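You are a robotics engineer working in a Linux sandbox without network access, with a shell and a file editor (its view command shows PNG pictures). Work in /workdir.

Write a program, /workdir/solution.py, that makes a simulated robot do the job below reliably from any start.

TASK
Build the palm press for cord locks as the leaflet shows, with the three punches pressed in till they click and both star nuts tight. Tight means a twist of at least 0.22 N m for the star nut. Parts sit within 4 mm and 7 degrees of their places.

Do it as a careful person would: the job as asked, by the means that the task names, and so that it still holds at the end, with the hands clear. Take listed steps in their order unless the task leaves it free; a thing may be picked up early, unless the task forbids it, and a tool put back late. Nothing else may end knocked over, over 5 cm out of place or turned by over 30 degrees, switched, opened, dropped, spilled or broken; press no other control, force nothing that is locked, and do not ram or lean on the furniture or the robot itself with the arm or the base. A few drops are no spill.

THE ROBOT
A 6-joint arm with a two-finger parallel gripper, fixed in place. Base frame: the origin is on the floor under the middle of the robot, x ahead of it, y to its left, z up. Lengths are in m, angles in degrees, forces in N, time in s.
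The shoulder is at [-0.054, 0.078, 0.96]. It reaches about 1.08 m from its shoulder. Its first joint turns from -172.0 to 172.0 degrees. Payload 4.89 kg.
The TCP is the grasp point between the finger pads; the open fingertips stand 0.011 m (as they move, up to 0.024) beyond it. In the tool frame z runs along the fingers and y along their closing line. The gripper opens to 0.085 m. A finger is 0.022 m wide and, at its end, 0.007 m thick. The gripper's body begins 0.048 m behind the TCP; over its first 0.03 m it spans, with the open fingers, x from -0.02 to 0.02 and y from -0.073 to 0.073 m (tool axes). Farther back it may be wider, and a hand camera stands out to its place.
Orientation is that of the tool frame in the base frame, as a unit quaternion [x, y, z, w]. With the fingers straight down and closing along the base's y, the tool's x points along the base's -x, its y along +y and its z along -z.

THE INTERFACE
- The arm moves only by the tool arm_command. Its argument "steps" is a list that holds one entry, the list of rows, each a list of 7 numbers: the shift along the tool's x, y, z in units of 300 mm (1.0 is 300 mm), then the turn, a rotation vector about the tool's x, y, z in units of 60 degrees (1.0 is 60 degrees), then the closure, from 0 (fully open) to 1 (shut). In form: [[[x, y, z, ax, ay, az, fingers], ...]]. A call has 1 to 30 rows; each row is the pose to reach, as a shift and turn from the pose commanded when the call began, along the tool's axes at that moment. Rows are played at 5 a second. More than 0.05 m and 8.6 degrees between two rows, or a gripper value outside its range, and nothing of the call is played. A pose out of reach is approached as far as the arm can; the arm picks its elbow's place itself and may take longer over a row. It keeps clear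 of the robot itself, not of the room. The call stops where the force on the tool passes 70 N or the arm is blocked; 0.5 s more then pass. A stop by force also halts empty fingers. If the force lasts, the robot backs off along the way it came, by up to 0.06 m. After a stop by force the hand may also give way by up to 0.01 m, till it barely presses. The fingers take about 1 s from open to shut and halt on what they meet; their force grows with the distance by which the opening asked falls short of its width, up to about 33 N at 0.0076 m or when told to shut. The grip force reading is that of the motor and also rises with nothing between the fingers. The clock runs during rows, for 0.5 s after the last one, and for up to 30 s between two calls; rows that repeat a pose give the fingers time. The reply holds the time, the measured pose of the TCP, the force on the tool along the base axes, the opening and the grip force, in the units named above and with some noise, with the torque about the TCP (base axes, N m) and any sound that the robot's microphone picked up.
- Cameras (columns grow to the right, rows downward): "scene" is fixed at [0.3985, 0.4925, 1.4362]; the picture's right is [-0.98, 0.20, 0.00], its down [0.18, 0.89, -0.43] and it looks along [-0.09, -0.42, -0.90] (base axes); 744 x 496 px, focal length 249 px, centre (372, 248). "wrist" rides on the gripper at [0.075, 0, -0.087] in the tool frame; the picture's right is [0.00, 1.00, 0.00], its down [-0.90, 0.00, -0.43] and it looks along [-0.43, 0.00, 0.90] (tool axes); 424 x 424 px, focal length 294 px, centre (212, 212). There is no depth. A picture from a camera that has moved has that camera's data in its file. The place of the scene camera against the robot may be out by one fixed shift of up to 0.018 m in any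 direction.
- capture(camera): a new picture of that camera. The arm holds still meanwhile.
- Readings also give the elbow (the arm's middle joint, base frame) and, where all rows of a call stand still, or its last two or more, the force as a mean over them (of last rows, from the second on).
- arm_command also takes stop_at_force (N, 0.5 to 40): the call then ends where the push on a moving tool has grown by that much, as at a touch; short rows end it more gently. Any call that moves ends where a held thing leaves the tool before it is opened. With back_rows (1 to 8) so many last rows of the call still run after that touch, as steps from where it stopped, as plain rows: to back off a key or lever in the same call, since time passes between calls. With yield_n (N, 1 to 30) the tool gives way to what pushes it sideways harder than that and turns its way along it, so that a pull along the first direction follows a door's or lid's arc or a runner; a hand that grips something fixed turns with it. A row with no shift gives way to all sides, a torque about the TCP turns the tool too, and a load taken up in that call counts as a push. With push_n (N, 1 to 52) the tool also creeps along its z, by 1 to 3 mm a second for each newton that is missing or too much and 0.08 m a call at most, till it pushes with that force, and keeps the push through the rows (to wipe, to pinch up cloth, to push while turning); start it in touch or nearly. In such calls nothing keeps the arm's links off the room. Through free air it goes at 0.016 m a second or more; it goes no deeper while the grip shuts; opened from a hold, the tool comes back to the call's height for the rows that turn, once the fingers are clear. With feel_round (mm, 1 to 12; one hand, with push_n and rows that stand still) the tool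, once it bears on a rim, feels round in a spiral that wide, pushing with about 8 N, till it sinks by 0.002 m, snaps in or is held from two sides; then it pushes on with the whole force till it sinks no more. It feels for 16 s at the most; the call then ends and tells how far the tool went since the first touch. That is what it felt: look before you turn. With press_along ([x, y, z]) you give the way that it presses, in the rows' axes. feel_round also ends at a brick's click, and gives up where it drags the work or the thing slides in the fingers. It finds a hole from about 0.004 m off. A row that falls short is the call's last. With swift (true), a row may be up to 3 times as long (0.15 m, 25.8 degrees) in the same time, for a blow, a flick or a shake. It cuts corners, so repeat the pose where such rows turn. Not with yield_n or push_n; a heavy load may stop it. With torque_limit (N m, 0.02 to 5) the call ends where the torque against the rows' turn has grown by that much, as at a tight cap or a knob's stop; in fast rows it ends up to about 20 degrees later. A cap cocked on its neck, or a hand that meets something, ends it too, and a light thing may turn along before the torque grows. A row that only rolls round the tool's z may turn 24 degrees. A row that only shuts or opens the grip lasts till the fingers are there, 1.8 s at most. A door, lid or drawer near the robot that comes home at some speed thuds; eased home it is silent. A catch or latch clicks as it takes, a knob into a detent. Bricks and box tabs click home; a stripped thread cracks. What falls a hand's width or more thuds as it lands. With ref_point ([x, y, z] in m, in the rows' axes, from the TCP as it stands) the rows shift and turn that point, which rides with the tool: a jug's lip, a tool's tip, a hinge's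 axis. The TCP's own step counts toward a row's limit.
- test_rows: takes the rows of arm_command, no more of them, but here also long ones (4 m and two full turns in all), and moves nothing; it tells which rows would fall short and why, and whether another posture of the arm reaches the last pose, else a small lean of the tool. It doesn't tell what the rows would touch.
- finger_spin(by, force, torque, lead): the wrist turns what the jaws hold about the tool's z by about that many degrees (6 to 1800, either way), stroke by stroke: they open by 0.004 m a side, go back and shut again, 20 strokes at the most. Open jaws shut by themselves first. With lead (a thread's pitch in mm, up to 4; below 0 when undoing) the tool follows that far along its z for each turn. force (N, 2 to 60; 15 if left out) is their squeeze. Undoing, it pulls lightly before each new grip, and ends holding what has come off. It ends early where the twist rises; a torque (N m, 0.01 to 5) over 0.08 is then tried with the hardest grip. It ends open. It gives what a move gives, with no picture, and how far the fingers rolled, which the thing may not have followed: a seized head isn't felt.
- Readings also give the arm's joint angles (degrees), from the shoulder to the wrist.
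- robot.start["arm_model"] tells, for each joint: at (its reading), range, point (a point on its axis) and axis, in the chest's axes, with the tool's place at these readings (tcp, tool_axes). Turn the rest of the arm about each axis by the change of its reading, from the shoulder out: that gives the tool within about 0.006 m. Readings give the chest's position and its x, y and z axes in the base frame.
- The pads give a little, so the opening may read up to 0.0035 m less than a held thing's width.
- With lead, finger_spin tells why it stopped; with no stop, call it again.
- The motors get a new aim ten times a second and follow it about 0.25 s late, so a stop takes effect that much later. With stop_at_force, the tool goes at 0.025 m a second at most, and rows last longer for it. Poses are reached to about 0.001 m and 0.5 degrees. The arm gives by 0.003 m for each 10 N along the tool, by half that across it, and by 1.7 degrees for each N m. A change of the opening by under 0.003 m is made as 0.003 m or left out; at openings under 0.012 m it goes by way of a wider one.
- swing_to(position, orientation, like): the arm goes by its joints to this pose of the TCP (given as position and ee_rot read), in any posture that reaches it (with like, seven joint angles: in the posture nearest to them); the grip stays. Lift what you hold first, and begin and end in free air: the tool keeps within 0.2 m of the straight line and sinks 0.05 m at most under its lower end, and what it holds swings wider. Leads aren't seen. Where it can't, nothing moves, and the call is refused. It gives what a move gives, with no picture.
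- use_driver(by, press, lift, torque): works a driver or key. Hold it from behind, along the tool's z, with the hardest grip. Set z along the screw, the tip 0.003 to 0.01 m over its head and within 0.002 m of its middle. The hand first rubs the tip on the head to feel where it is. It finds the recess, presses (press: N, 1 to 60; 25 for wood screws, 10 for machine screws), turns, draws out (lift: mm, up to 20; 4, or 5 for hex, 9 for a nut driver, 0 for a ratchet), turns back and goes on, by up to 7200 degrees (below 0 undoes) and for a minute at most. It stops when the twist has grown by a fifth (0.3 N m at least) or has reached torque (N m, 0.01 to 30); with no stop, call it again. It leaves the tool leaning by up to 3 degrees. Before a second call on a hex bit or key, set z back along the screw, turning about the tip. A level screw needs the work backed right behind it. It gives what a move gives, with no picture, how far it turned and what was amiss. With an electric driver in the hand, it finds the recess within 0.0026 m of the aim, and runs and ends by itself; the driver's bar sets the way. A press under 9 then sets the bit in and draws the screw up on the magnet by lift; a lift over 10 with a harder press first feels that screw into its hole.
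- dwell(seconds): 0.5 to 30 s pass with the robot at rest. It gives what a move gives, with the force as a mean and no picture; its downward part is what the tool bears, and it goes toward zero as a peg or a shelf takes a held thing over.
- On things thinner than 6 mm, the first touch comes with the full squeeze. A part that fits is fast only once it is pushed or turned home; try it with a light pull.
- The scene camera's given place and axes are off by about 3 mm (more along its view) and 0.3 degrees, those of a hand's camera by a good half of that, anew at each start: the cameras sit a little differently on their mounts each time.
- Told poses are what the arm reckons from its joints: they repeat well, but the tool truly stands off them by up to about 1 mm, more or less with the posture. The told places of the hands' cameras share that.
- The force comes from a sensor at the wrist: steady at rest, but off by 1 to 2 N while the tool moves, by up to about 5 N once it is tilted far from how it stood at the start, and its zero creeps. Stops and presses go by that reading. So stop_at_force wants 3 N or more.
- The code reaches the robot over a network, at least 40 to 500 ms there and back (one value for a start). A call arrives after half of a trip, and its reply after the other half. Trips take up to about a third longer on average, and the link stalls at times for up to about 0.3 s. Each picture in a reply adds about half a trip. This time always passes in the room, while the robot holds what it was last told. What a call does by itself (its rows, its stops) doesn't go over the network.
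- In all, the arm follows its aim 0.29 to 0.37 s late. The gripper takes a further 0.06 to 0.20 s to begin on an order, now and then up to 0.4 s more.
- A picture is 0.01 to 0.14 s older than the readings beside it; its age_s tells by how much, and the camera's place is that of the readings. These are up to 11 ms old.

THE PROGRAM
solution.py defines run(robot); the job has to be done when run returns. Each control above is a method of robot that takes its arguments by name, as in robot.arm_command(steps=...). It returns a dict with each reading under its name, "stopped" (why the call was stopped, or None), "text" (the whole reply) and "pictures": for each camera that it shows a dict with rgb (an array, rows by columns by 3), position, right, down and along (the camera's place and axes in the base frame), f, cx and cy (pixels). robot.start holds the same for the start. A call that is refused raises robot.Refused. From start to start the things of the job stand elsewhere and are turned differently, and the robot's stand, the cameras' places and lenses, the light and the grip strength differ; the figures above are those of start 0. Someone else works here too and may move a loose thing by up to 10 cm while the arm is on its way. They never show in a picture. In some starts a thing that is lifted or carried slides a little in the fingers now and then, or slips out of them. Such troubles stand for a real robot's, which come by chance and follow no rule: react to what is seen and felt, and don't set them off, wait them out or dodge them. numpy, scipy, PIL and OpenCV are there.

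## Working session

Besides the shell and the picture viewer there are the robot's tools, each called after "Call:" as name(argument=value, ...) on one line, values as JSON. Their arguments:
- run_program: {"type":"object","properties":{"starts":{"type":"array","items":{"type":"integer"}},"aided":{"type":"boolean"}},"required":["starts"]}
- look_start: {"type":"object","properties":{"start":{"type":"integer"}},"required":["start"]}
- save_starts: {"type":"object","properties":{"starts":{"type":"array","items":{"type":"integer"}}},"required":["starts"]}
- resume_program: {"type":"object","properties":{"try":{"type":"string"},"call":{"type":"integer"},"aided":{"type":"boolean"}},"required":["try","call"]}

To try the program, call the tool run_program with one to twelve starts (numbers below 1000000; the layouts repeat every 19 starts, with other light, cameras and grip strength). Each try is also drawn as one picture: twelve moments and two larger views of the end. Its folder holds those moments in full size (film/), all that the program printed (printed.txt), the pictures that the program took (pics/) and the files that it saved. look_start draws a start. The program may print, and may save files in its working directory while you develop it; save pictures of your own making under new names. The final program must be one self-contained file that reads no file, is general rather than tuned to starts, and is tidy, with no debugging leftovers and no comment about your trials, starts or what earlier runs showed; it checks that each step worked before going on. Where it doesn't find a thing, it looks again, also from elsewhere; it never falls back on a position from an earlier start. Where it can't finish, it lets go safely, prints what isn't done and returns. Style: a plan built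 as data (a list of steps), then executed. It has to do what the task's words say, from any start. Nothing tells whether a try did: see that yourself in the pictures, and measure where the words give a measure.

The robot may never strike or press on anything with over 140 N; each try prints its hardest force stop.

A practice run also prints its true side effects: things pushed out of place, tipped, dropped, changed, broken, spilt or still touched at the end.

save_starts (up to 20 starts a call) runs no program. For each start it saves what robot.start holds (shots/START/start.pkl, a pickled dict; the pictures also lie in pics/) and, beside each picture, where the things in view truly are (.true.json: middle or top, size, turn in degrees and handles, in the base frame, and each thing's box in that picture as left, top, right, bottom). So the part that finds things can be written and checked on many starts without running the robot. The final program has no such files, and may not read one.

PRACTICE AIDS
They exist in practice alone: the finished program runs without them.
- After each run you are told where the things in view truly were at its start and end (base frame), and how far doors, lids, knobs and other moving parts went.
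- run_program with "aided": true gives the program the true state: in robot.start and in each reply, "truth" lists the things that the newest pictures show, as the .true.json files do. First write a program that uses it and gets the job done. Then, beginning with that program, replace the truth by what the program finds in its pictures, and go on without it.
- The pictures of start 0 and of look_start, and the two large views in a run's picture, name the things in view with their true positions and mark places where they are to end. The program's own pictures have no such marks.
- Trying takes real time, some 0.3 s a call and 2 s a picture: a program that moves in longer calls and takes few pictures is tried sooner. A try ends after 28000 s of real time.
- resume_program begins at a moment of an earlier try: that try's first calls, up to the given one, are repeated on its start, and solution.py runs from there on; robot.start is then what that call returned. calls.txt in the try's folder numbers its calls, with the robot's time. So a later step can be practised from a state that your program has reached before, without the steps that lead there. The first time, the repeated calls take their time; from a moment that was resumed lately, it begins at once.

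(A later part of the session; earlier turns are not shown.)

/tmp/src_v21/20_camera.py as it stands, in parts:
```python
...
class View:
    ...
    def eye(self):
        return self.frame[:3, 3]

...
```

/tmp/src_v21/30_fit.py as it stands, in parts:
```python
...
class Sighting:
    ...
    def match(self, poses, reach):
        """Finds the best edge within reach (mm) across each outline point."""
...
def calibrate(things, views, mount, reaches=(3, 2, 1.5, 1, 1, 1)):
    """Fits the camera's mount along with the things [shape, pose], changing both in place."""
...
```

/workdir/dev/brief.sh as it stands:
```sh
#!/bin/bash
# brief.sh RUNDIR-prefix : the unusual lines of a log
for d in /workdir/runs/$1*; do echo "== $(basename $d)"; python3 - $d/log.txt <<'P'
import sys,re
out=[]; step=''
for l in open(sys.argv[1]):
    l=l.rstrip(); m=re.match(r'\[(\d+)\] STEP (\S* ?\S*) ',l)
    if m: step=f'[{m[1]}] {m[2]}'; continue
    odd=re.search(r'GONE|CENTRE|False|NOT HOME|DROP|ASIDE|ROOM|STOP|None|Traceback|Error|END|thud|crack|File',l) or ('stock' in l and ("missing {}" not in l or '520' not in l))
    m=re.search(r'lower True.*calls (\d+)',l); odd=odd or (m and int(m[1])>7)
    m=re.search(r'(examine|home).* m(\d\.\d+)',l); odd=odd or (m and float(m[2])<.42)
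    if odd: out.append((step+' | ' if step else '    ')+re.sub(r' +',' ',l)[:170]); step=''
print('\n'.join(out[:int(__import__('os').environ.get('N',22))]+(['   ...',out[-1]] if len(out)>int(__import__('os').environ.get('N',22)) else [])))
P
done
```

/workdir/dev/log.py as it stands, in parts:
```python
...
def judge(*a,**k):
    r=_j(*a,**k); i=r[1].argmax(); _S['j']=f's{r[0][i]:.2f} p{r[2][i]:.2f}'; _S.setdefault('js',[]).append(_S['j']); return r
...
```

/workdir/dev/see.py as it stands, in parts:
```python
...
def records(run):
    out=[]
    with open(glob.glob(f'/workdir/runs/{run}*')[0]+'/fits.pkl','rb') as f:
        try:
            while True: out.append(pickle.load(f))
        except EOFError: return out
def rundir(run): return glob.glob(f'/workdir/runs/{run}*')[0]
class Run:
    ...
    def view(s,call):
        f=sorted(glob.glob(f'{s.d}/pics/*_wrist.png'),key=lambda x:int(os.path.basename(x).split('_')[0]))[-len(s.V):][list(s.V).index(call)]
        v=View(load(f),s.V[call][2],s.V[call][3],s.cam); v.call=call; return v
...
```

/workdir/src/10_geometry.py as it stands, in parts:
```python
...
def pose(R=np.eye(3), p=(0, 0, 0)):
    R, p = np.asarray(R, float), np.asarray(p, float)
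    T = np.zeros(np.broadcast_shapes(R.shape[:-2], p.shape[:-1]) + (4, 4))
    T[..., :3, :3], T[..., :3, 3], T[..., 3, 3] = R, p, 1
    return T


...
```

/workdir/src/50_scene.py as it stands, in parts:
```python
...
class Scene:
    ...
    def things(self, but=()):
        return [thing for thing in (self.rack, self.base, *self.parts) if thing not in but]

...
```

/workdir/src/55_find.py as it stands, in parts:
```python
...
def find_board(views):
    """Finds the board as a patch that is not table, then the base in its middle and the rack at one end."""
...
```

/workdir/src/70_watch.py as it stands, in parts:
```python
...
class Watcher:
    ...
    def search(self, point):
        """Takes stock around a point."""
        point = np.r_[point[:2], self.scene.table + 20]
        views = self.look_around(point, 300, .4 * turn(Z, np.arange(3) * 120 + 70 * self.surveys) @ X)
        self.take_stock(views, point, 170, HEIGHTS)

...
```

```bash
cd /workdir
sed -n '/STEP cup 40/,$p' runs/023_start119/log.txt | cut -c1-200 | head -50; N=14 dev/brief.sh 023 | cut -c1-160
```

```text
[445] STEP cup 40 cpu 232s wall 2171s pics 154
[455]  examine cup [651.6 -64.5 759.2] t0 m0.26 moved 5.0 GONE [448, 451, 453, 455]
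[462] stock 170 14 missing {'cup': 1, 'punch': 2} ['punch [849.5  41.  747.4] t81 m0.33', 'collar [664.6 423.7 751.8] t21 m0.36', 'ram [577.7 250.1 762.7] t4 m0.37', 'spring [729.8 429.2 761. ] t2 m0.
[478] stock 600 17 missing {} ['bush [684.9  96.  759.5] t1 m0.38', 'bush [584.8  85.4 759.7] t177 m0.37', 'punch [850.1  41.6 752.4] t90 m0.40', 'spring [586.3 388.5 765.2] t2 m0.38', 'collar [668.7 
[487]  examine cup [650.9 -65.1 759.7] t1 m0.29 moved 6.4 GONE [480, 483, 485, 487]
[493] stock 170 15 missing {'cup': 1, 'punch': 1} ['bush [681.4  94.1 761.5] t175 m0.38', 'bush [584.2  82.2 765.2] t155 m0.31', 'punch [850.1  41.6 752.4] t90 m0.40', 'spring [586.3 388.5 765.2] t2 m
[509] stock 600 16 missing {'punch': 1} ['bush [684.6  96.4 763.4] t179 m0.40', 'bush [581.9  82.  768.2] t158 m0.37', 'punch [849.9  39.6 749.6] t74 m0.39', 'spring [587.4 388.9 763.7] t3 m0.23', 'co
[518]  examine cup [652.3 -64.2 758.3] t0 m0.21 moved 9.7 GONE [511, 514, 516, 518]
[524] stock 170 13 missing {'rod': 1, 'cup': 1, 'nut': 1, 'punch': 1} ['bush [684.6  96.4 763.4] t179 m0.40', 'bush [577.8  80.  767.2] t134 m0.40', 'punch [849.9  39.6 749.6] t74 m0.39', 'spring [587
[540] stock 600 15 missing {'cup': 1, 'nut': 1} ['spring [583.7 388.5 762.5] t5 m0.28', 'collar [668.3 420.6 751.8] t15 m0.32', 'spring [724.6 429.8 762.7] t88 m0.41', 'bridge [850.5 349.9 746.5] t9 m
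[546] stock 170 15 missing {'cup': 1, 'nut': 1} ['punch [849.5  40.2 749.3] t85 m0.41', 'spring [583.7 388.5 762.5] t5 m0.28', 'collar [668.3 420.6 751.8] t15 m0.32', 'spring [724.6 429.8 762.7] t88 m
[553] stock 170 15 missing {'cup': 1, 'nut': 1} ['punch [856.3  33.5 754.6] t67 m0.31', 'spring [583.7 388.5 762.5] t5 m0.28', 'collar [668.3 420.6 751.8] t15 m0.32', 'spring [724.6 429.8 762.7] t88 m
[560] stock 170 15 missing {'cup': 1, 'nut': 1} ['bush [686.5  92.6 756.4] t4 m0.32', 'bush [582.2  81.3 762.5] t176 m0.29', 'punch [856.3  33.5 754.6] t67 m0.31', 'spring [583.7 388.5 762.5] t5 m0.28
[576] stock 600 16 missing {'cup': 1} ['bush [686.4  97.5 762.5] t177 m0.41', 'punch [848.9  42.  752.5] t69 m0.28', 'spring [586.9 386.6 762.1] t2 m0.30', 'collar [668.7 419.3 751.4] t2 m0.31', 'spri
[582] stock 170 17 missing {} ['bush [686.4  97.5 762.5] t177 m0.41', 'punch [855.4  32.5 747.7] t78 m0.41', 'spring [586.9 386.6 762.1] t2 m0.30', 'collar [668.7 419.3 751.4] t2 m0.31', 'spring [733.
[588]  examine cup [1100.   -59.7  773.7] t98 m0.01 moved 27.7 GONE [585, 588]
[596] stock 170 16 missing {'cup': 1} ['bush [686.4  97.5 762.5] t177 m0.41', 'punch [855.4  32.5 747.7] t78 m0.41', 'spring [586.9 386.6 762.1] t2 m0.30', 'collar [668.7 419.3 751.4] t2 m0.31', 'spri
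[614] stock 600 17 missing {} ['bush [686.1  95.8 762.5] t174 m0.38', 'bush [582.5  82.7 764.9] t155 m0.36', 'punch [853.5  39.9 749.7] t84 m0.41', 'spring [578.4 391.8 770.8] t45 m0.38', 'collar [668
[623]  examine cup [652.3 -64.4 758.5] t0 m0.23 moved 8.4 GONE [616, 619, 621, 623]
[630] stock 170 16 missing {'cup': 1} ['bush [686.1  95.8 762.5] t174 m0.38', 'punch [846.7  38.8 749.5] t83 m0.37', 'spring [578.4 391.8 770.8] t45 m0.38', 'collar [668.7 422.1 744.2] t3 m0.33', 'ram
[646] stock 600 15 missing {'cup': 1, 'nut': 1} ['bush [584.9  81.2 768. ] t137 m0.42', 'punch [853.3  40.5 751.4] t89 m0.39', 'collar [667.9 421.9 753.3] t1 m0.39', 'spring [727.8 426.8 761.5] t3 m0.
[652] stock 170 15 missing {'cup': 1, 'punch': 1} ['punch [853.3  40.5 751.4] t89 m0.39', 'collar [667.9 421.9 753.3] t1 m0.39', 'spring [727.8 426.8 761.5] t3 m0.29', 'punch [872.  155.2 760. ] t158 
[659] stock 170 15 missing {'bridge': 1, 'cup': 1} ['punch [853.3  40.5 751.4] t89 m0.39', 'collar [667.9 421.9 753.3] t1 m0.39', 'spring [727.8 426.8 761.5] t3 m0.29', 'punch [872.  155.2 760. ] t158
[666] stock 170 15 missing {'bridge': 1, 'cup': 1} ['bush [587.7  84.9 760. ] t179 m0.24', 'punch [853.3  40.5 751.4] t89 m0.39', 'collar [667.9 421.9 753.3] t1 m0.39', 'spring [727.8 426.8 761.5] t3 
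[683] stock 600 15 missing {'cup': 1, 'nut': 1} ['punch [849.9  32.7 759.9] t157 m0.38', 'spring [580.7 385.4 773.5] t23 m0.40', 'collar [669.  418.3 750.3] t1 m0.37', 'ram [577.6 246.9 752.3] t3 m0.3
[690] stock 170 14 missing {'cup': 1, 'nut': 1, 'punch': 1} ['punch [849.9  32.7 759.9] t157 m0.38', 'spring [584.9 390.2 756.8] t4 m0.24', 'ram [582.8 254.  754.7] t1 m0.37', 'spring [733.1 422.8 759
[696] stock 170 14 missing {'cup': 1, 'nut': 1, 'punch': 1} ['punch [849.9  32.7 759.9] t157 m0.38', 'spring [584.9 390.2 756.8] t4 m0.24', 'spring [733.1 422.8 759.7] t2 m0.36', 'punch [869.5 161.9 7
[703] stock 170 14 missing {'cup': 1, 'nut': 1, 'punch': 1} ['punch [849.9  32.7 759.9] t157 m0.38', 'spring [584.9 390.2 756.8] t4 m0.24', 'spring [733.1 422.8 759.7] t2 m0.36', 'punch [869.5 161.9 7
[720] stock 600 15 missing {'cup': 1, 'punch': 1} ['bush [587.   82.6 766.9] t153 m0.30', 'punch [852.9  39.9 748.3] t81 m0.35', 'spring [584.5 393.1 770.2] t68 m0.29', 'collar [667.5 419.5 750.6] t19
[726] stock 170 14 missing {'cup': 1, 'nut': 1, 'punch': 1} ['bush [579.9  79.3 767.2] t137 m0.39', 'punch [852.9  39.9 748.3] t81 m0.35', 'spring [584.5 393.1 770.2] t68 m0.29', 'collar [667.5 419.5 
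[732] stock 170 13 missing {'cup': 1, 'nut': 1, 'punch': 2} ['bush [579.9  79.3 767.2] t137 m0.39', 'punch [855.9  39.6 750.9] t89 m0.28', 'spring [584.5 393.1 770.2] t68 m0.29', 'collar [667.5 419.5 
[738] stock 170 15 missing {'cup': 1, 'punch': 1} ['bush [579.9  79.3 767.2] t137 m0.39', 'punch [852.9  37.8 751.9] t88 m0.28', 'spring [584.5 393.1 770.2] t68 m0.29', 'collar [667.5 419.5 750.6] t19
[754] stock 600 16 missing {'cup': 1} ['punch [850.1  38.8 750.2] t73 m0.41', 'collar [667.5 422.  751.6] t2 m0.33', 'spring [729.3 429.6 760. ] t1 m0.32', 'bush [683.8  94.8 768.1] t160 m0.42', 'nut 
[760] stock 170 15 missing {'cup': 1, 'punch': 1} ['bush [586.1  83.1 762. ] t11 m0.40', 'punch [850.1  38.8 750.2] t73 m0.41', 'collar [667.5 422.  751.6] t2 m0.33', 'spring [729.3 429.6 760. ] t1 m0
[767] stock 170 14 missing {'cup': 1, 'punch': 2} ['bush [586.1  83.1 762. ] t11 m0.40', 'collar [667.5 422.  751.6] t2 m0.33', 'spring [729.3 429.6 760. ] t1 m0.32', 'rod [751.3 -66.7 789.1] t1 m0.33
[774] stock 170 15 missing {'cup': 1, 'punch': 1} ['bush [586.1  83.1 762. ] t11 m0.40', 'punch [852.9  36.3 749.5] t72 m0.30', 'collar [667.5 422.  751.6] t2 m0.33', 'spring [729.3 429.6 760. ] t1 m0
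[790] stock 600 16 missing {'cup': 1} ['punch [850.1  37.8 753.8] t70 m0.31', 'spring [585.2 387.8 762.9] t2 m0.29', 'collar [668.6 420.  752.5] t20 m0.31', 'ram [577.7 249.8 754.8] t1 m0.42', 'spring
[797] stock 170 16 missing {'cup': 1} ['punch [850.1  37.8 753.8] t70 m0.31', 'spring [585.2 387.8 762.9] t2 m0.29', 'collar [668.6 420.  752.5] t20 m0.31', 'ram [577.7 249.8 754.8] t1 m0.42', 'spring
[803] stock 170 16 missing {'cup': 1} ['punch [850.1  37.8 753.8] t70 m0.31', 'spring [585.2 387.8 762.9] t2 m0.29', 'collar [668.6 420.  752.5] t20 m0.31', 'ram [577.7 249.8 754.8] t1 m0.42', 'spring
[810] stock 170 14 missing {'cup': 1, 'punch': 2} ['punch [849.6  36.6 760.3] t160 m0.24', 'spring [585.2 387.8 762.9] t2 m0.29', 'collar [668.6 420.  752.5] t20 m0.31', 'ram [577.7 249.8 754.8] t1 m0
[826] stock 600 16 missing {'cup': 1} ['bush [582.6  83.3 763.7] t175 m0.39', 'punch [853.6  39.7 749.1] t83 m0.41', 'spring [586.8 386.9 762.8] t3 m0.33', 'collar [667.1 419.  745.9] t4 m0.28', 'spri
[832] stock 170 15 missing {'cup': 1, 'punch': 1} ['bush [582.6  83.3 763.7] t175 m0.39', 'spring [586.8 386.9 762.8] t3 m0.33', 'collar [667.1 419.  745.9] t4 m0.28', 'spring [732.5 423.7 761.8] t3 m
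[839] stock 170 15 missing {'cup': 1, 'punch': 1} ['bush [582.6  83.3 763.7] t175 m0.39', 'spring [586.8 386.9 762.8] t3 m0.33', 'collar [667.1 419.  745.9] t4 m0.28', 'spring [732.5 423.7 761.8] t3 m
[845] stock 170 15 missing {'cup': 1, 'punch': 1} ['bush [582.6  83.3 763.7] t175 m0.39', 'spring [586.8 386.9 762.8] t3 m0.33', 'collar [667.1 419.  745.9] t4 m0.28', 'spring [732.5 423.7 761.8] t3 m
[861] stock 600 15 missing {'cup': 1, 'punch': 1} ['spring [584.8 385.8 771.5] t22 m0.41', 'collar [667.6 421.9 753.8] t2 m0.27', 'spring [726.7 425.9 765.2] t1 m0.35', 'rod [749.5 -44.8 796.9] t44 m0
[867] stock 170 16 missing {'cup': 1} ['spring [584.8 385.8 771.5] t22 m0.41', 'collar [667.6 421.9 753.8] t2 m0.27', 'spring [726.7 425.9 765.2] t1 m0.35', 'nut [594.8   0.1 764.6] t177 m0.26', 'punc
[874] stock 170 17 missing {} ['spring [586.2 387.  769.6] t21 m0.38', 'collar [670.1 418.  757.1] t0 m0.41', 'nut [594.8   0.1 764.6] t177 m0.26', 'punch [879.6 160.1 750.9] t70 m0.40', 'punch [763.7
[878]  examine cup [499.8 267.2 756.2] t115 m0.06 moved 11.2 GONE [876, 878]
[884] stock 170 16 missing {'cup': 1} ['bush [587.3  87.4 765.6] t136 m0.37', 'spring [585.  391.4 758.2] t1 m0.35', 'collar [670.1 418.  757.1] t0 m0.41', 'ram [581.7 248.2 754.2] t1 m0.34', 'nut [59
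[900] stock 600 15 missing {'cup': 1, 'punch': 1} ['spring [581.2 386.6 763.6] t86 m0.36', 'collar [669.  421.7 753.5] t3 m0.31', 'ram [577.8 251.7 746.2] t3 m0.40', 'spring [728.5 431.6 759.4] t2 m0.
== 023_start111
[25] cup 0 | [73] lower True rise 2 calls 37 lean 0 end [-1.3 -0.9 1.4] F [-1.1 0.3 0.5] hits [8.3, 7.9, 7.4, 8.4, 7.7, 8.2, 7.6, 8.4, 8.3, 8.3]
[79] cup -40 | [133] lower True rise 2 calls 13 lean 0 end [-1.2 0.2 1. ] F [-0.7 1. 0.3] hits [6.8, 7.6, 6.8, 7.7, 6.7, 7.8, 1.0]
[185] collar 78 | [207] lower True rise 64 calls 9 lean 0 end [-0.5 -0.5 63. ] F [-0.5 0.7 1.2] hits [98.5, 98.5, 99.2, 100.2, 63.0]
[293] bush -78 | [336] lower True rise 11 calls 32 lean 0 end [-0.7 -1. 18. ] F [-3.1 1.8 0.6] hits [49.2, 49.3, 51.1, 50.1, 48.7, 50.7, 50.3, 49.4, 51.1, 49.8]
    [342] NOT HOME bush [730.4 123.5 836. ] t4 m0.66 off [-0. -0.2 9.8]
    [342] CENTRE RAM
[448] punch 40 | [476] lower True rise 12 calls 15 lean 52 end [ 0.5 -2.1 11.1] F [ 1.5 -1.7 2.9] hits [22.4, 20.9, 22.4, 22.3, 21.4, 22.4, 22.3, 11.1]
[488] bridge 0 | [514] lower True rise 0 calls 13 lean 0 end [-0.5 0.4 -0.3] F [-0.2 0.5 0.8] hits [22.4, 22.7, 23.7, 24.0, 22.4, 22.9, -0.3]
[521] nut -78 | [543] lower True rise 7 calls 10 lean 0 end [-1.6 -0.3 6.8] F [-0.2 1.3 1.1] hits [10.5, 10.1, 11.1, 11.2, 6.8]
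[553] nut 78 | [591] lower True rise 7 calls 10 lean 0 end [-1.4 -0.5 7.6] F [-0.2 0.7 1.1] hits [11.5, 11.4, 12.1, 12.3, 7.6]
[601] rod 0 | [622] lower True rise 0 calls 9 lean 0 end [-0.7 -0.5 0.1] F [-0.5 0.6 3.5] hits [43.1, 41.2, 43.2, 43.2, 0.1]
    [629] END cpu 212s wall 5089s pics 140
== 023_start112
[100] collar 78 | [119] lower True rise 64 calls 8 lean 0 end [ 0.5 -0.5 79.9] F [ 0.8 -2.4 -0.8] hits [94.2, 89.2, 86.4, 80.0]
[189] bush -78 | [199] examine bush [591.5 -39.3 742.1] t95 m0.01 moved 25.0 GONE [192, 195, 197, 199]
    [205] stock 170 17 missing {} []
[305] punch -40 | [317] STOP stopped in row 4: the held thing left the tool; the commanded pose is now the measured one [753. 66.1 930.4] [-0.6 -0.4 -1.6]
    [326] stock 170 17 missing {} []
    [326] DROPPED
    [360] lower True rise 12 calls 15 lean 52 end [-0. 2. 11.] F [-0.3 1. -0.3] hits [21.3, 21.4, 21.4, 21.2, 21.1, 21.4, 21.0, 11.0]
[482] rod 0 | [494] ['heard: thud']
    [494] STOP stopped in row 16: the held thing left the tool; the commanded pose is now the measured one [ 640.4 161.1 1013. ] [-0.5 0. -2. ]
    [503] stock 170 17 missing {} []
    [503] DROPPED
    [530] END cpu 226s wall 3954s pics 155
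== 023_start113
[146] spring 78 | [157] STOP stopped in row 21: the held thing left the tool; the commanded pose is now the measured one [704.4 396.1 947.4] [-0.8 -0.2 -0.2]
    [166] stock 170 17 missing {} []
    [166] DROPPED
[215] bush -78 | [227] STOP stopped in row 15: the held thing left the tool; the commanded pose is now the measured one [645.1 -56.5 936.6] [-0.3 0.2 0.1]
    [236] stock 170 17 missing {} []
    [236] DROPPED
    [265] NOT HOME bush [729. 172.6 835.7] t2 m0.62 off [0.2 0. 9.8]
    [265] CENTRE RAM
[280] bush 78 | [290] STOP stopped in row 10: the held thing left the tool; the commanded pose is now the measured one [655.6 -55.8 811.3] [-1.5 2.5 -1.5]
    [292] pick False w34.8
    [299] stock 170 17 missing {} []
[416] bridge 0 | [427] STOP stopped in row 4: the held thing left the tool; the commanded pose is now the measured one [850.1 284.6 842.2] [-1.8 0.6 -0.6]
    [436] stock 170 17 missing {} []
    [436] DROPPED
   ...
    [554] END cpu 235s wall 3971s pics 167
== 023_start114
[43] cup -40 | [69] lower True rise 2 calls 13 lean 0 end [-0.9 0.7 1.8] F [ 0.2 -0.9 0.2] hits [7.3, 8.2, 6.9, 7.6, 7.2, 7.2, 1.8]
[97] collar -78 | [119] lower True rise 64 calls 10 lean 0 end [-0.5 -0.6 77.3] F [-0.1 1.3 -0.1] hits [98.8, 94.8, 90.7, 86.5, 77.3]
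[211] bush -78 | [249] lower True rise 15 calls 9 lean 46 end [-0.5 -1.3 13.9] F [ 0.5 -3.3 0.2] hits [50.6, 51.9, 51.8, 51.9, 13.9]
[398] nut 78 | [419] lower True rise 7 calls 10 lean 0 end [-0.6 0.5 7.4] F [-1.9 1.1 -0.2] hits [10.8, 11.8, 9.6, 11.3, 7.4]
[429] rod 0 | [450] END cpu 158s wall 3709s pics 120
== 023_start115
[63] cup 40 | [72] examine cup [994.6 249.2 751.7] t1 m0.10 moved 0.2 GONE [66, 68, 70, 72]
    [79] stock 170 17 missing {} ['punch [959.4 337.2 750.9] t84 m0.38']
[144] spring -78 | [152] grasp False None [(array([ 1.7, 0.2, 10.3]), array([-0.5, 0.3, -1.1]), '')]
    [152] pick False w34.4
    [160] stock 170 17 missing {} ['punch [959.4 337.2 750.9] t84 m0.38']
[230] bush -78 | [251] lower True rise 11 calls 10 lean 0 end [ 0.6 0. 22.9] F [ 1. 2.1 -0.5] hits [46.0, 40.3, 40.2, 33.9, 22.9]
    [258] NOT HOME bush [779.1 221.2 836.2] t3 m0.60 off [-0.1 -0. 9.9]
    [258] CENTRE RAM
[319] punch -40 | [361] lower True rise 12 calls 15 lean 38 end [-1.3 1.5 11.1] F [-1.1 -0.1 0.5] hits [22.0, 22.0, 22.1, 21.9, 21.9, 22.0, 21.9, 11.1]
[467] rod 0 | [488] END cpu 174s wall 4204s pics 139
== 023_start116
[145] spring 78 | [152] confirm [ 0. 0. -0.1] s0.19 p0.83 ERR[ 0.9 -0.9 -3.3] t0/0 GONE
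    [152] pick False w33.7
    [158] stock 170 17 missing {} []
[421] rod 0 | [441] END cpu 191s wall 3417s pics 132
== 023_start117
[25] cup 0 | [36] STOP stopped in row 4: the held thing left the tool; the commanded pose is now the measured one [748.8 343.5 825. ] [ 0.6 0.4 -0.3]
    [45] stock 170 17 missing {} []
    [45] DROPPED
[273] punch -40 | [282] examine punch [910.4 -19.5 750.3] t77 m0.28 moved 0.4 GONE [275, 278, 280, 282]
    [288] stock 170 17 missing {} []
[332] punch 40 | [365] lower True rise 12 calls 19 lean 60 end [-1.4 -1.6 11.2] F [-1.9 0. 2.5] hits [22.9, 23.0, 23.1, 22.8, 22.9, 23.1, 22.9, 21.8, 22.9, 11.2
[424] nut 78 | [435] STOP stopped in row 5: the held thing left the tool; the commanded pose is now the measured one [609.1 -25.4 812.7] [-0.7 -0.8 1.2]
    [444] stock 170 17 missing {} []
    [444] DROPPED
[473] rod 0 | [493] END cpu 205s wall 3844s pics 145
== 023_start118
[111] collar 78 | [136] lower True rise 11 calls 14 lean 30 end [ 0. 0.7 81.4] F [ 0.3 -0.2 -2.2] hits [98.3, 97.1, 100.4, 100.2, 90.2, 86.5, 81.4]
    [137] ['heard: thud']
[403] rod 0 | [422] END cpu 175s wall 3487s pics 120
== 023_start119
[0] cpu 1s | [25] stock 520 15 missing {'rod': 1, 'punch': 1} ['cup [768.5 581.3 771.1] t43 m0.42', 'bush [585.8 80.5 761.4] t175 m0.39', 'cup [806.3 520. 757. 
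    [25] stock 520 14 missing {'rod': 1, 'punch': 2} ['cup [621.3 611.1 760.7] t2 m0.32', 'bush [584.8 83.8 767.7] t158 m0.32', 'cup [805.9 520. 757.6] t2 m0.39
[25] cup 0 | [78] lower True rise 2 calls 39 lean 15 end [ 1.2 -2.4 2.1] F [2.6 0.8 0.3] hits [5.7, 4.8, 6.2, 5.6, 6.2, 5.3, 5.8, 4.1, 6.1, 5.4]
    [84] home cup [677.3 252.8 771.4] t1 m0.34 off [-0.6 0.9 -1.4]
[84] cup -40 | [116] confirm [-0. -0. 0.] s0.17 p0.42 ERR[-3.2 -0.4 -0.3] t0/0 GONE
    [116] pick False w39.1
    [123] stock 170 14 missing {'rod': 1, 'punch': 2} ['cup [628.9 615.6 754.6] t4 m0.39', 'bush [584.8 83.8 767.7] t158 m0.32', 'cup [582.5 494.4 759.3] t1 m0.
    [131] examine cup [579.6 493.9 757.6] t1 m0.23 moved 3.4 GONE [125, 127, 129, 131]
    [137] stock 170 14 missing {'rod': 1, 'punch': 2} ['collar [702.9 582.4 753.5] t1 m0.36', 'cup [628.9 615.6 754.6] t4 m0.39', 'bush [584.8 83.8 767.7] t158 
    [145] examine cup [576.8 490.8 760.6] t179 m0.40 moved 2.8 [139, 141, 143, 145]
    [164] examine cup [577.3 473.5 763.9] t89 m0.34 moved 2.6 [158, 160, 162, 164]
    [166] confirm [-0.1 0.1 -0.1] s0.13 p0.85 ERR[-0.8 2.6 0.8] t90/90 GONE
    [166] pick False w39.1
    [172] stock 170 15 missing {'rod': 1, 'punch': 1} ['collar [702.9 582.4 753.5] t1 m0.36', 'bush [584.8 83.8 767.7] t158 m0.32', 'punch [845.1 37.5 758.4] t1
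   ...
    [931] END cpu 657s wall 3887s pics 382
== 023_start120
[24] cup 0 | [32] examine cup [830.2 503.3 757.4] t70 m0.09 moved 12.6 GONE [26, 28, 30, 32]
    [38] stock 170 17 missing {} []
    [64] lower True rise 2 calls 13 lean 0 end [-0.7 -0.3 1.6] F [ 0.2 -0.4 -0.1] hits [7.8, 8.7, 7.6, 8.2, 7.8, 8.7, 1.6]
[70] cup -40 | [119] lower True rise 2 calls 37 lean 0 end [-1. -0.2 1.2] F [-0.3 -0.3 0.1] hits [8.4, 9.3, 7.8, 8.7, 8.4, 8.2, 8.4, 9.1, 8.4, 9.3]
[148] collar -78 | [168] lower True rise 64 calls 8 lean 0 end [-0.7 -0.6 84.7] F [-1.6 1.4 -0.3] hits [101.5, 92.0, 89.1, 84.7]
[175] collar 78 | [205] lower True rise 11 calls 18 lean 30 end [-0.8 0.6 10. ] F [1.1 0.5 0.1] hits [98.9, 100.7, 98.7, 100.3, 96.8, 98.2, 100.5, 100.2, 10.0]
[277] bush -78 | [305] lower True rise 11 calls 16 lean 0 end [-1.4 -0. 24.4] F [-0.8 -0.4 -1.3] hits [52.1, 49.1, 52.0, 50.3, 52.0, 49.9, 51.8, 24.3]
    [312] NOT HOME bush [682.9 222.3 836.4] t2 m0.57 off [ 0.9 0.1 10.1]
    [312] CENTRE RAM
[329] bush 78 | [353] NOT HOME bush [682.1 378.6 836.6] t1 m0.57 off [ 0.5 0.1 10.3]
    [353] CENTRE RAM
[459] bridge 0 | [484] lower True rise 0 calls 11 lean 0 end [-0.5 0.4 -0.7] F [-0.9 -0.5 -1.2] hits [22.7, 22.9, 23.4, 22.7, 22.9, -0.7]
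[490] nut -78 | [515] lower True rise 7 calls 14 lean 0 end [-1.5 0.6 8. ] F [-3.1 -1.9 0.3] hits [11.6, 11.9, 12.5, 11.4, 11.7, 12.5, 8.0]
[525] nut 78 | [550] lower True rise 7 calls 14 lean 0 end [-1.2 0.2 8.8] F [-3.7 -2.4 -0.5] hits [11.7, 13.2, 12.1, 12.3, 11.5, 13.3, 8.8]
   ...
[560] rod 0 | [581] END cpu 181s wall 4358s pics 135
== 023_start121
[24] cup 0 | [49] lower True rise 2 calls 13 lean 0 end [-0.8 -0.4 1.3] F [-0.2 0.3 -0.2] hits [7.8, 8.3, 6.8, 8.3, 7.1, 8.1, 1.3]
[55] cup -40 | [76] lower True rise 2 calls 9 lean 0 end [-0.3 -0.5 1.1] F [ 0.3 0.1 -0.1] hits [7.6, 7.3, 7.1, 8.4, 1.1]
[121] collar 78 | [128] confirm [ 0. 0. -0.] s0.00 p0.00 ERR[-54.2 -0.1 2.2] t0/0 GONE
    [128] pick False w40.0
    [134] stock 170 17 missing {} []
[218] bush -78 | [243] NOT HOME bush [731.3 122.9 837.5] t4 m0.64 off [ 0.1 0.1 10.1]
    [243] CENTRE RAM
[258] bush 78 | [294] NOT HOME bush [731.7 278.8 837.2] t2 m0.61 off [ 0.7 -0. 9.8]
    [294] CENTRE RAM
[420] nut -78 | [443] lower True rise 7 calls 10 lean 0 end [-1. 0.6 8.1] F [-0.1 -0.8 0.5] hits [11.1, 12.5, 11.1, 12.6, 8.1]
[453] nut 78 | [474] lower True rise 7 calls 10 lean 0 end [-0.9 0.1 8.6] F [ 0.1 -0.3 0.9] hits [10.5, 11.0, 10.8, 12.1, 8.6]
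[484] rod 0 | [505] END cpu 191s wall 4081s pics 138
== 023_start122
[196] bush -78 | [223] lower True rise 11 calls 15 lean 0 end [-0.9 0.5 11.2] F [-0.9 -0.9 -0.2] hits [45.8, 45.5, 46.4, 47.3, 48.0, 50.2, 50.3, 11.2]
[230] bush 78 | [250] NOT HOME bush [682.2 377.1 835.3] t1 m0.53 off [ 0.8 -0.1 10. ]
    [250] CENTRE RAM
[412] nut -78 | [431] lower True rise 7 calls 8 lean 0 end [-0.5 0.3 8.3] F [-4.2 -1.2 -0.4] hits [11.0, 11.3, 11.8, 8.3]
[466] rod 0 | [477] STOP stopped in row 9: the held thing left the tool; the commanded pose is now the measured one [751. -21.2 875.1] [-2. -1.1 -0.7]
    [479] pick False w45.5
    [486] stock 170 17 missing {} []
    [513] END cpu 199s wall 4092s pics 141
```

```bash
cd /workdir && grep -H "\] base" runs/02[013]_start*/log.txt | sed 's/runs.//; s/.log.txt//' | cut -c1-130; head -4 runs/023_start119/log.txt | cut -c1-900
```

```text
020_start76:[24] base [680.5 298.8 749.5] mount [-2.2  1.2 -2.1] [-0.06, -0.23, 0.05] 38s
020_start78:[24] base [628.9 299.6 749.2] mount [ 1.   1.1 -1.2] [0.1, 0.18, 0.11] 30s
020_start79:[24] base [729.8 200.1 749. ] mount [-0.2  0.4 -1. ] [-0.19, -0.05, 0.06] 38s
020_start84:[24] base [680.4 300.1 748.5] mount [-1.9 -1.5  0.2] [-0.1, 0.13, -0.07] 37s
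020_start87:[24] base [579.7 300.7 749.2] mount [0.6 0.  1.2] [0.12, -0.16, 0.11] 33s
020_start88:[25] base [680.5 250.4 749.2] mount [-0.1  1.   4.3] [0.15, -0.11, -0.16] 36s
020_start89:[24] base [730.1 299.2 749.2] mount [-2.3 -0.2  3.1] [0.17, 0.11, -0.27] 39s
020_start90:[24] base [730.4 299.9 749.2] mount [ 0.1  1.2 -3.9] [-0.04, -0.13, 0.07] 37s
020_start91:[24] base [580.9 250.5 749.1] mount [1.  0.8 0.3] [0.18, -0.18, -0.02] 35s
020_start92:[24] base [729.3 200.  748.5] mount [ 0.9 -0.3 -1.8] [-0.06, 0.1, 0.01] 40s
020_start93:[24] base [629.3 300.4 748.9] mount [-1.9 -0.6  2.1] [0.05, -0.01, -0.04] 37s
020_start94:[25] base [729.8 249.3 749. ] mount [ 0.   0.1 -1.1] [0.12, 0.02, -0.08] 38s
021_start100:[25] base [679.5 250.1 750.2] mount [-0.3  0.2 -1.4] [-0.14, 0.17, -0.25] 46s
021_start101:[24] base [679.7 300.2 748.7] mount [ 1.8  0.9 -0.3] [-0.09, -0.04, 0.03] 41s
021_start102:[24] base [730.2 199.  749.6] mount [0.4 0.3 1. ] [0.05, 0.05, 0.06] 43s
021_start104:[24] base [630.7 249.7 748.8] mount [-0.3 -1.5  0.9] [0.15, -0.16, 0.09] 38s
021_start105:[24] base [630.2 249.7 748.7] mount [-0.7 -0.8  0.1] [0.05, -0.08, -0.16] 47s
021_start107:[24] base [678.5 250.7 748.7] mount [ 0.4 -1.  -1.9] [0.04, 0.0, 0.21] 43s
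021_start109:[24] base [729.9 300.1 749.3] mount [-0.6  0.6  0.6] [-0.02, 0.07, 0.04] 42s
021_start110:[24] base [578.9 250.  749.1] mount [-0.9 -0.1 -0.1] [0.07, 0.13, 0.06] 45s
021_start95:[24] base [680.7 300.1 749.2] mount [-0.1  0.2 -2. ] [-0.02, -0.05, 0.0] 45s
021_start97:[24] base [630.8 299.8 749.2] mount [ 0.5 -0.4  3.3] [-0.16, -0.2, 0.01] 46s
021_start98:[25] base [730.6 199.7 749.1] mount [ 1.7 -0.1  2.5] [0.0, 0.13, -0.01] 47s
021_start99:[24] base [630.  250.  749.2] mount [ 0.8 -0.   1.5] [0.21, 0.17, 0.06] 46s
023_start111:[25] base [729.7 201.9 749.4] mount [-0.8  0.6  0.2] [-0.14, -0.15, -0.01] 64s
023_start112:[24] base [629.  299.9 748.7] mount [ 0.8 -0.4  1.4] [-0.11, -0.0, -0.17] 60s
023_start113:[25] base [728.5 250.7 749.1] mount [0.1 2.4 6.9] [0.11, 0.29, -0.05] 63s
023_start114:[24] base [680.7 300.5 749.5] mount [-0.5 -1.1 -0.9] [0.06, 0.07, 0.08] 56s
023_start115:[24] base [779.4 299.2 749.5] mount [-0.6  1.1  2.6] [0.12, 0.11, -0.05] 60s
023_start116:[24] base [628.8 300.7 748.8] mount [-0.3  0.2 -1.6] [-0.03, 0.07, 0.14] 62s
023_start117:[25] base [730.4 200.2 749.2] mount [-0.5  0.1  0.1] [0.16, -0.14, -0.03] 60s
023_start118:[24] base [629.7 250.2 749. ] mount [-2.1 -0.7 -0.7] [0.07, -0.07, -0.02] 60s
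023_start119:[25] base [677.  252.  752.1] mount [-0.1 -0.5  2. ] [0.22, -0.06, -0.52] 70s
023_start120:[24] base [681.8 300.6 749.5] mount [-1.5 -0.2 -1.7] [0.09, -0.13, -0.07] 55s
023_start121:[24] base [731.3 200.4 750.7] mount [ 0.1  1.3 -1.9] [0.07, 0.02, 0.04] 56s
023_start122:[24] base [681.2 299.5 748.5] mount [-0.4  0.6 -2.4] [0.05, -0.08, 0.13] 60s
[0] STEP cpu 1s wall 0s pics 0
[25] stock 520 15 missing {'rod': 1, 'punch': 1} ['cup [768.5 581.3 771.1] t43 m0.42', 'bush [585.8  80.5 761.4] t175 m0.39', 'cup [806.3 520.  757. ] t2 m0.38', 'punch [850.9  41.3 753.4] t89 m0.35', 'spring [583.1 389.2 769.4] t22 m0.35', 'collar [666.8 421.8 750.4] t1 m0.34', 'ram [578.  250.4 764. ] t3 m0.32', 'spring [730.1 426.7 762.3] t3 m0.31', 'nut [602.1  -3.7 753.6] t24 m0.27', 'punch [ 649.7 -104.1  761.5] t132 m0.26', 'nut [875.8 165.5 759.4] t94 m0.26', 'bridge [845.2 350.4 744.7] t1 m0.24']
[25] stock 520 14 missing {'rod': 1, 'punch': 2} ['cup [621.3 611.1 760.7] t2 m0.32', 'bush [584.8  83.8 767.7] t158 m0.32', 'cup [805.9 520.  757.6] t2 m0.39', 'punch [845.1  37.5 758.4] t138 m0.26', 'collar [665.6 420.9 751.7] t24 m0.26', 'ram [577.7 250.1 762.7] t4 m0.37', 'spring [730.7 427.  756.3] t0 m0.38', 'nut [881.4 167.2 759.9] t92 m0.24']
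[25] base [677.  252.  752.1] mount [-0.1 -0.5  2. ] [0.22, -0.06, -0.52] 70s
```

```bash
cd /workdir/dev; export OMP_NUM_THREADS=1 OPENBLAS_NUM_THREADS=1; sed -i "s#def rundir(run): return glob.glob(f'/workdir/runs/{run}\*')\[0\]#def rundir(run): return min(glob.glob(f'/workdir/runs/{run}*'),key=len)#; s#with open(glob.glob(f'/workdir/runs/{run}\*')\[0\]+'/fits.pkl'#with open(rundir(run)+'/fits.pkl'#" see.py; cat > tbias.py <<'E'
from see import *
import re
for d in sorted(sum((glob.glob(f'/workdir/runs/{p}_start*') for p in sys.argv[1:]),[])):
    R=Run(os.path.basename(d)); out=[]; call=None
    for l in open(d+'/log.txt'):
        m=re.match(r'\[(\d+)\]  in hand',l)
        if m: call=int(m[1])
        m=re.search(r'lower True.*calls (\d+) lean (\d+) end \[(.*?)\].*hits \[(.*)\]',l)
        if m and int(m[2])<5:
            kind=[r[1] for r in R.rec if r[0]=='held' and r[3]==[call]][0]; T=R.V[call][2]; e=np.array(m[3].split(),float)*[1,1,0]@T[:3,:3]; n=len(m[4].split(','))
            if kind in('cup','nut','bridge'): out.append(f'{kind[0]}{"*"*(n>1)}{e[0]:+.1f},{e[1]:+.1f}@{np.degrees(np.arctan2(T[1,0],T[0,0])):.0f}' if n>1 else kind[0])
    print(os.path.basename(d),' '.join(out))
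E
python3 tbias.py 020 021 023
cat > tcal.py <<'E'
from see import *
def survey(run):
    R=Run(run); first=min(int(f[-8:-4]) for f in glob.glob(R.d+'/state*.pkl')); calls=[c for c in R.V if c<=first]
    R.cam.mount=np.eye(4); vs=[R.view(c) for c in calls]; return R,vs[:-10],vs[-10:-2],vs[-2:],first
def show(m): return np.r_[m[:3,3],np.degrees(Rotation.from_matrix(m[:3,:3]).as_rotvec())]
if __name__=='__main__':
    R,far,near,close,first=survey(sys.argv[1]); sc=find_board(far); print(len(far),sc.base.middle,sc.rack.middle,sc.base.axis)
    for k in range(4):
        calibrate([(t.shape,t.pose) for t in sc.things()],near,R.cam.mount,(5,4,3,2,1.5,1)); print(show(R.cam.mount),sc.base.middle,sc.rack.middle,[judge(t.shape,t.pose[None],near)[0] for t in sc.things()])
    for k in range(3):
        calibrate([(t.shape,t.pose) for t in sc.things()],near,R.cam.mount,(12,10,8,6,5,4,3,2,1.5,1)); print(show(R.cam.mount),sc.base.middle,sc.rack.middle,[judge(t.shape,t.pose[None],near)[0] for t in sc.things()])
E
python3 tcal.py 023_start119
```

```text
020_start76 c*-0.4,-0.3@-60 c c*-0.5,-0.7@60 b n n*-1.1,+0.0@-90
020_start78 c c c
020_start79 c c c b n n
020_start84 c*-0.4,+0.3@-60 c b n n*-0.1,+1.1@-89
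020_start87 c c c b n n
020_start88 c c c b n n
020_start89 c c b n n
020_start90 c c
020_start91 c c c b n n
020_start92 c c*+0.3,-0.7@60 b n n
020_start93 c c c b n n
020_start94 c c c n n
021_start100 c c b n n
021_start101 c c*+0.1,-0.0@60 n n*+0.3,+0.1@-90
021_start102 c c*-1.0,-0.5@-60 c*-0.6,-0.7@60 b n*-0.9,-0.1@-90 n*-0.8,+0.0@-90
021_start104 c c*+0.2,-0.1@60 n*-0.8,-0.3@-90 n
021_start105 c*+0.7,+0.4@-60
021_start107 c c
021_start109 c
021_start110 c c c
021_start95 c c*-0.6,+0.8@-60 c*-0.5,+0.1@60
021_start97 c*-1.0,+0.5@-60 c c
021_start98 c c*-1.3,-0.0@-60 c*-0.6,-0.8@60
021_start99 c*-1.9,+0.1@-60 b n n
023_start111 c*+0.1,+1.6@-60 c*-0.8,+0.9@-60 c*-1.1,+0.2@60 b*-0.4,+0.5@-90 n*+0.3,+1.6@-90 n*+0.5,+1.4@-90
023_start112 c c c b n*+0.3,-0.3@-90 n
023_start113 c c c b n*+0.6,-0.1@-90 n
023_start114 c c*-1.1,+0.4@-60 c*-0.8,+0.1@60 b n n*-0.5,+0.6@-90
023_start115 c c*+1.0,-0.3@60 n*-0.1,+0.0@-90 n
023_start116 c c*+0.5,+0.5@-60 c b n n
023_start117 c c c b n*-0.8,+0.1@-90 n
023_start118 c*+0.5,-0.1@-60 b n n
023_start119 c*+1.6,+1.5@-59
023_start120 c*-0.1,+0.8@-60 c*-0.3,+1.0@-60 b*-0.4,+0.5@-90 n*-0.6,+1.5@-90 n*-0.2,+1.2@-90
023_start121 c*-0.1,+0.9@-60 c*+0.3,+0.5@-60 c b*+0.8,+0.2@-90 n*-0.6,+1.0@-90 n*-0.1,+0.9@-90
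023_start122 c c*-0.2,-0.2@60 b*+0.5,+0.7@-90 n*-0.3,+0.5@-90 n
2 [675.05 251.13 762.71] [745.97   7.03 762.73] [ 0. -0.  1.]
[-0.93 -0.01 -0.33  0.09  0.13 -0.28] [675.92 252.06 759.98] [746.71   7.6  758.76] [array([0.32]), array([0.3])]
[-0.55 -0.64  1.57  0.11  0.06 -0.5 ] [677.36 251.93 754.77] [747.63   6.92 753.7 ] [array([0.35]), array([0.36])]
[ 0.44 -0.89  2.08  0.1  -0.14 -0.59] [677.48 251.79 752.66] [748.54   6.16 750.22] [array([0.38]), array([0.38])]
[ 0.37 -0.82  2.14  0.12 -0.13 -0.66] [678.29 251.51 748.26] [748.91   6.1  749.03] [array([0.38]), array([0.5])]
[-2.86 -0.78  0.19  0.03 -0.22 -0.06] [680.39 250.13 749.25] [750.78   5.11 749.73] [array([0.78]), array([0.82])]
[-2.92 -0.81  0.1   0.02 -0.21 -0.06] [680.31 250.12 749.32] [750.78   5.12 749.83] [array([0.78]), array([0.83])]
[-2.91 -0.82  0.11  0.02 -0.22 -0.06] [680.3  250.12 749.31] [750.78   5.12 749.83] [array([0.78]), array([0.83])]
```

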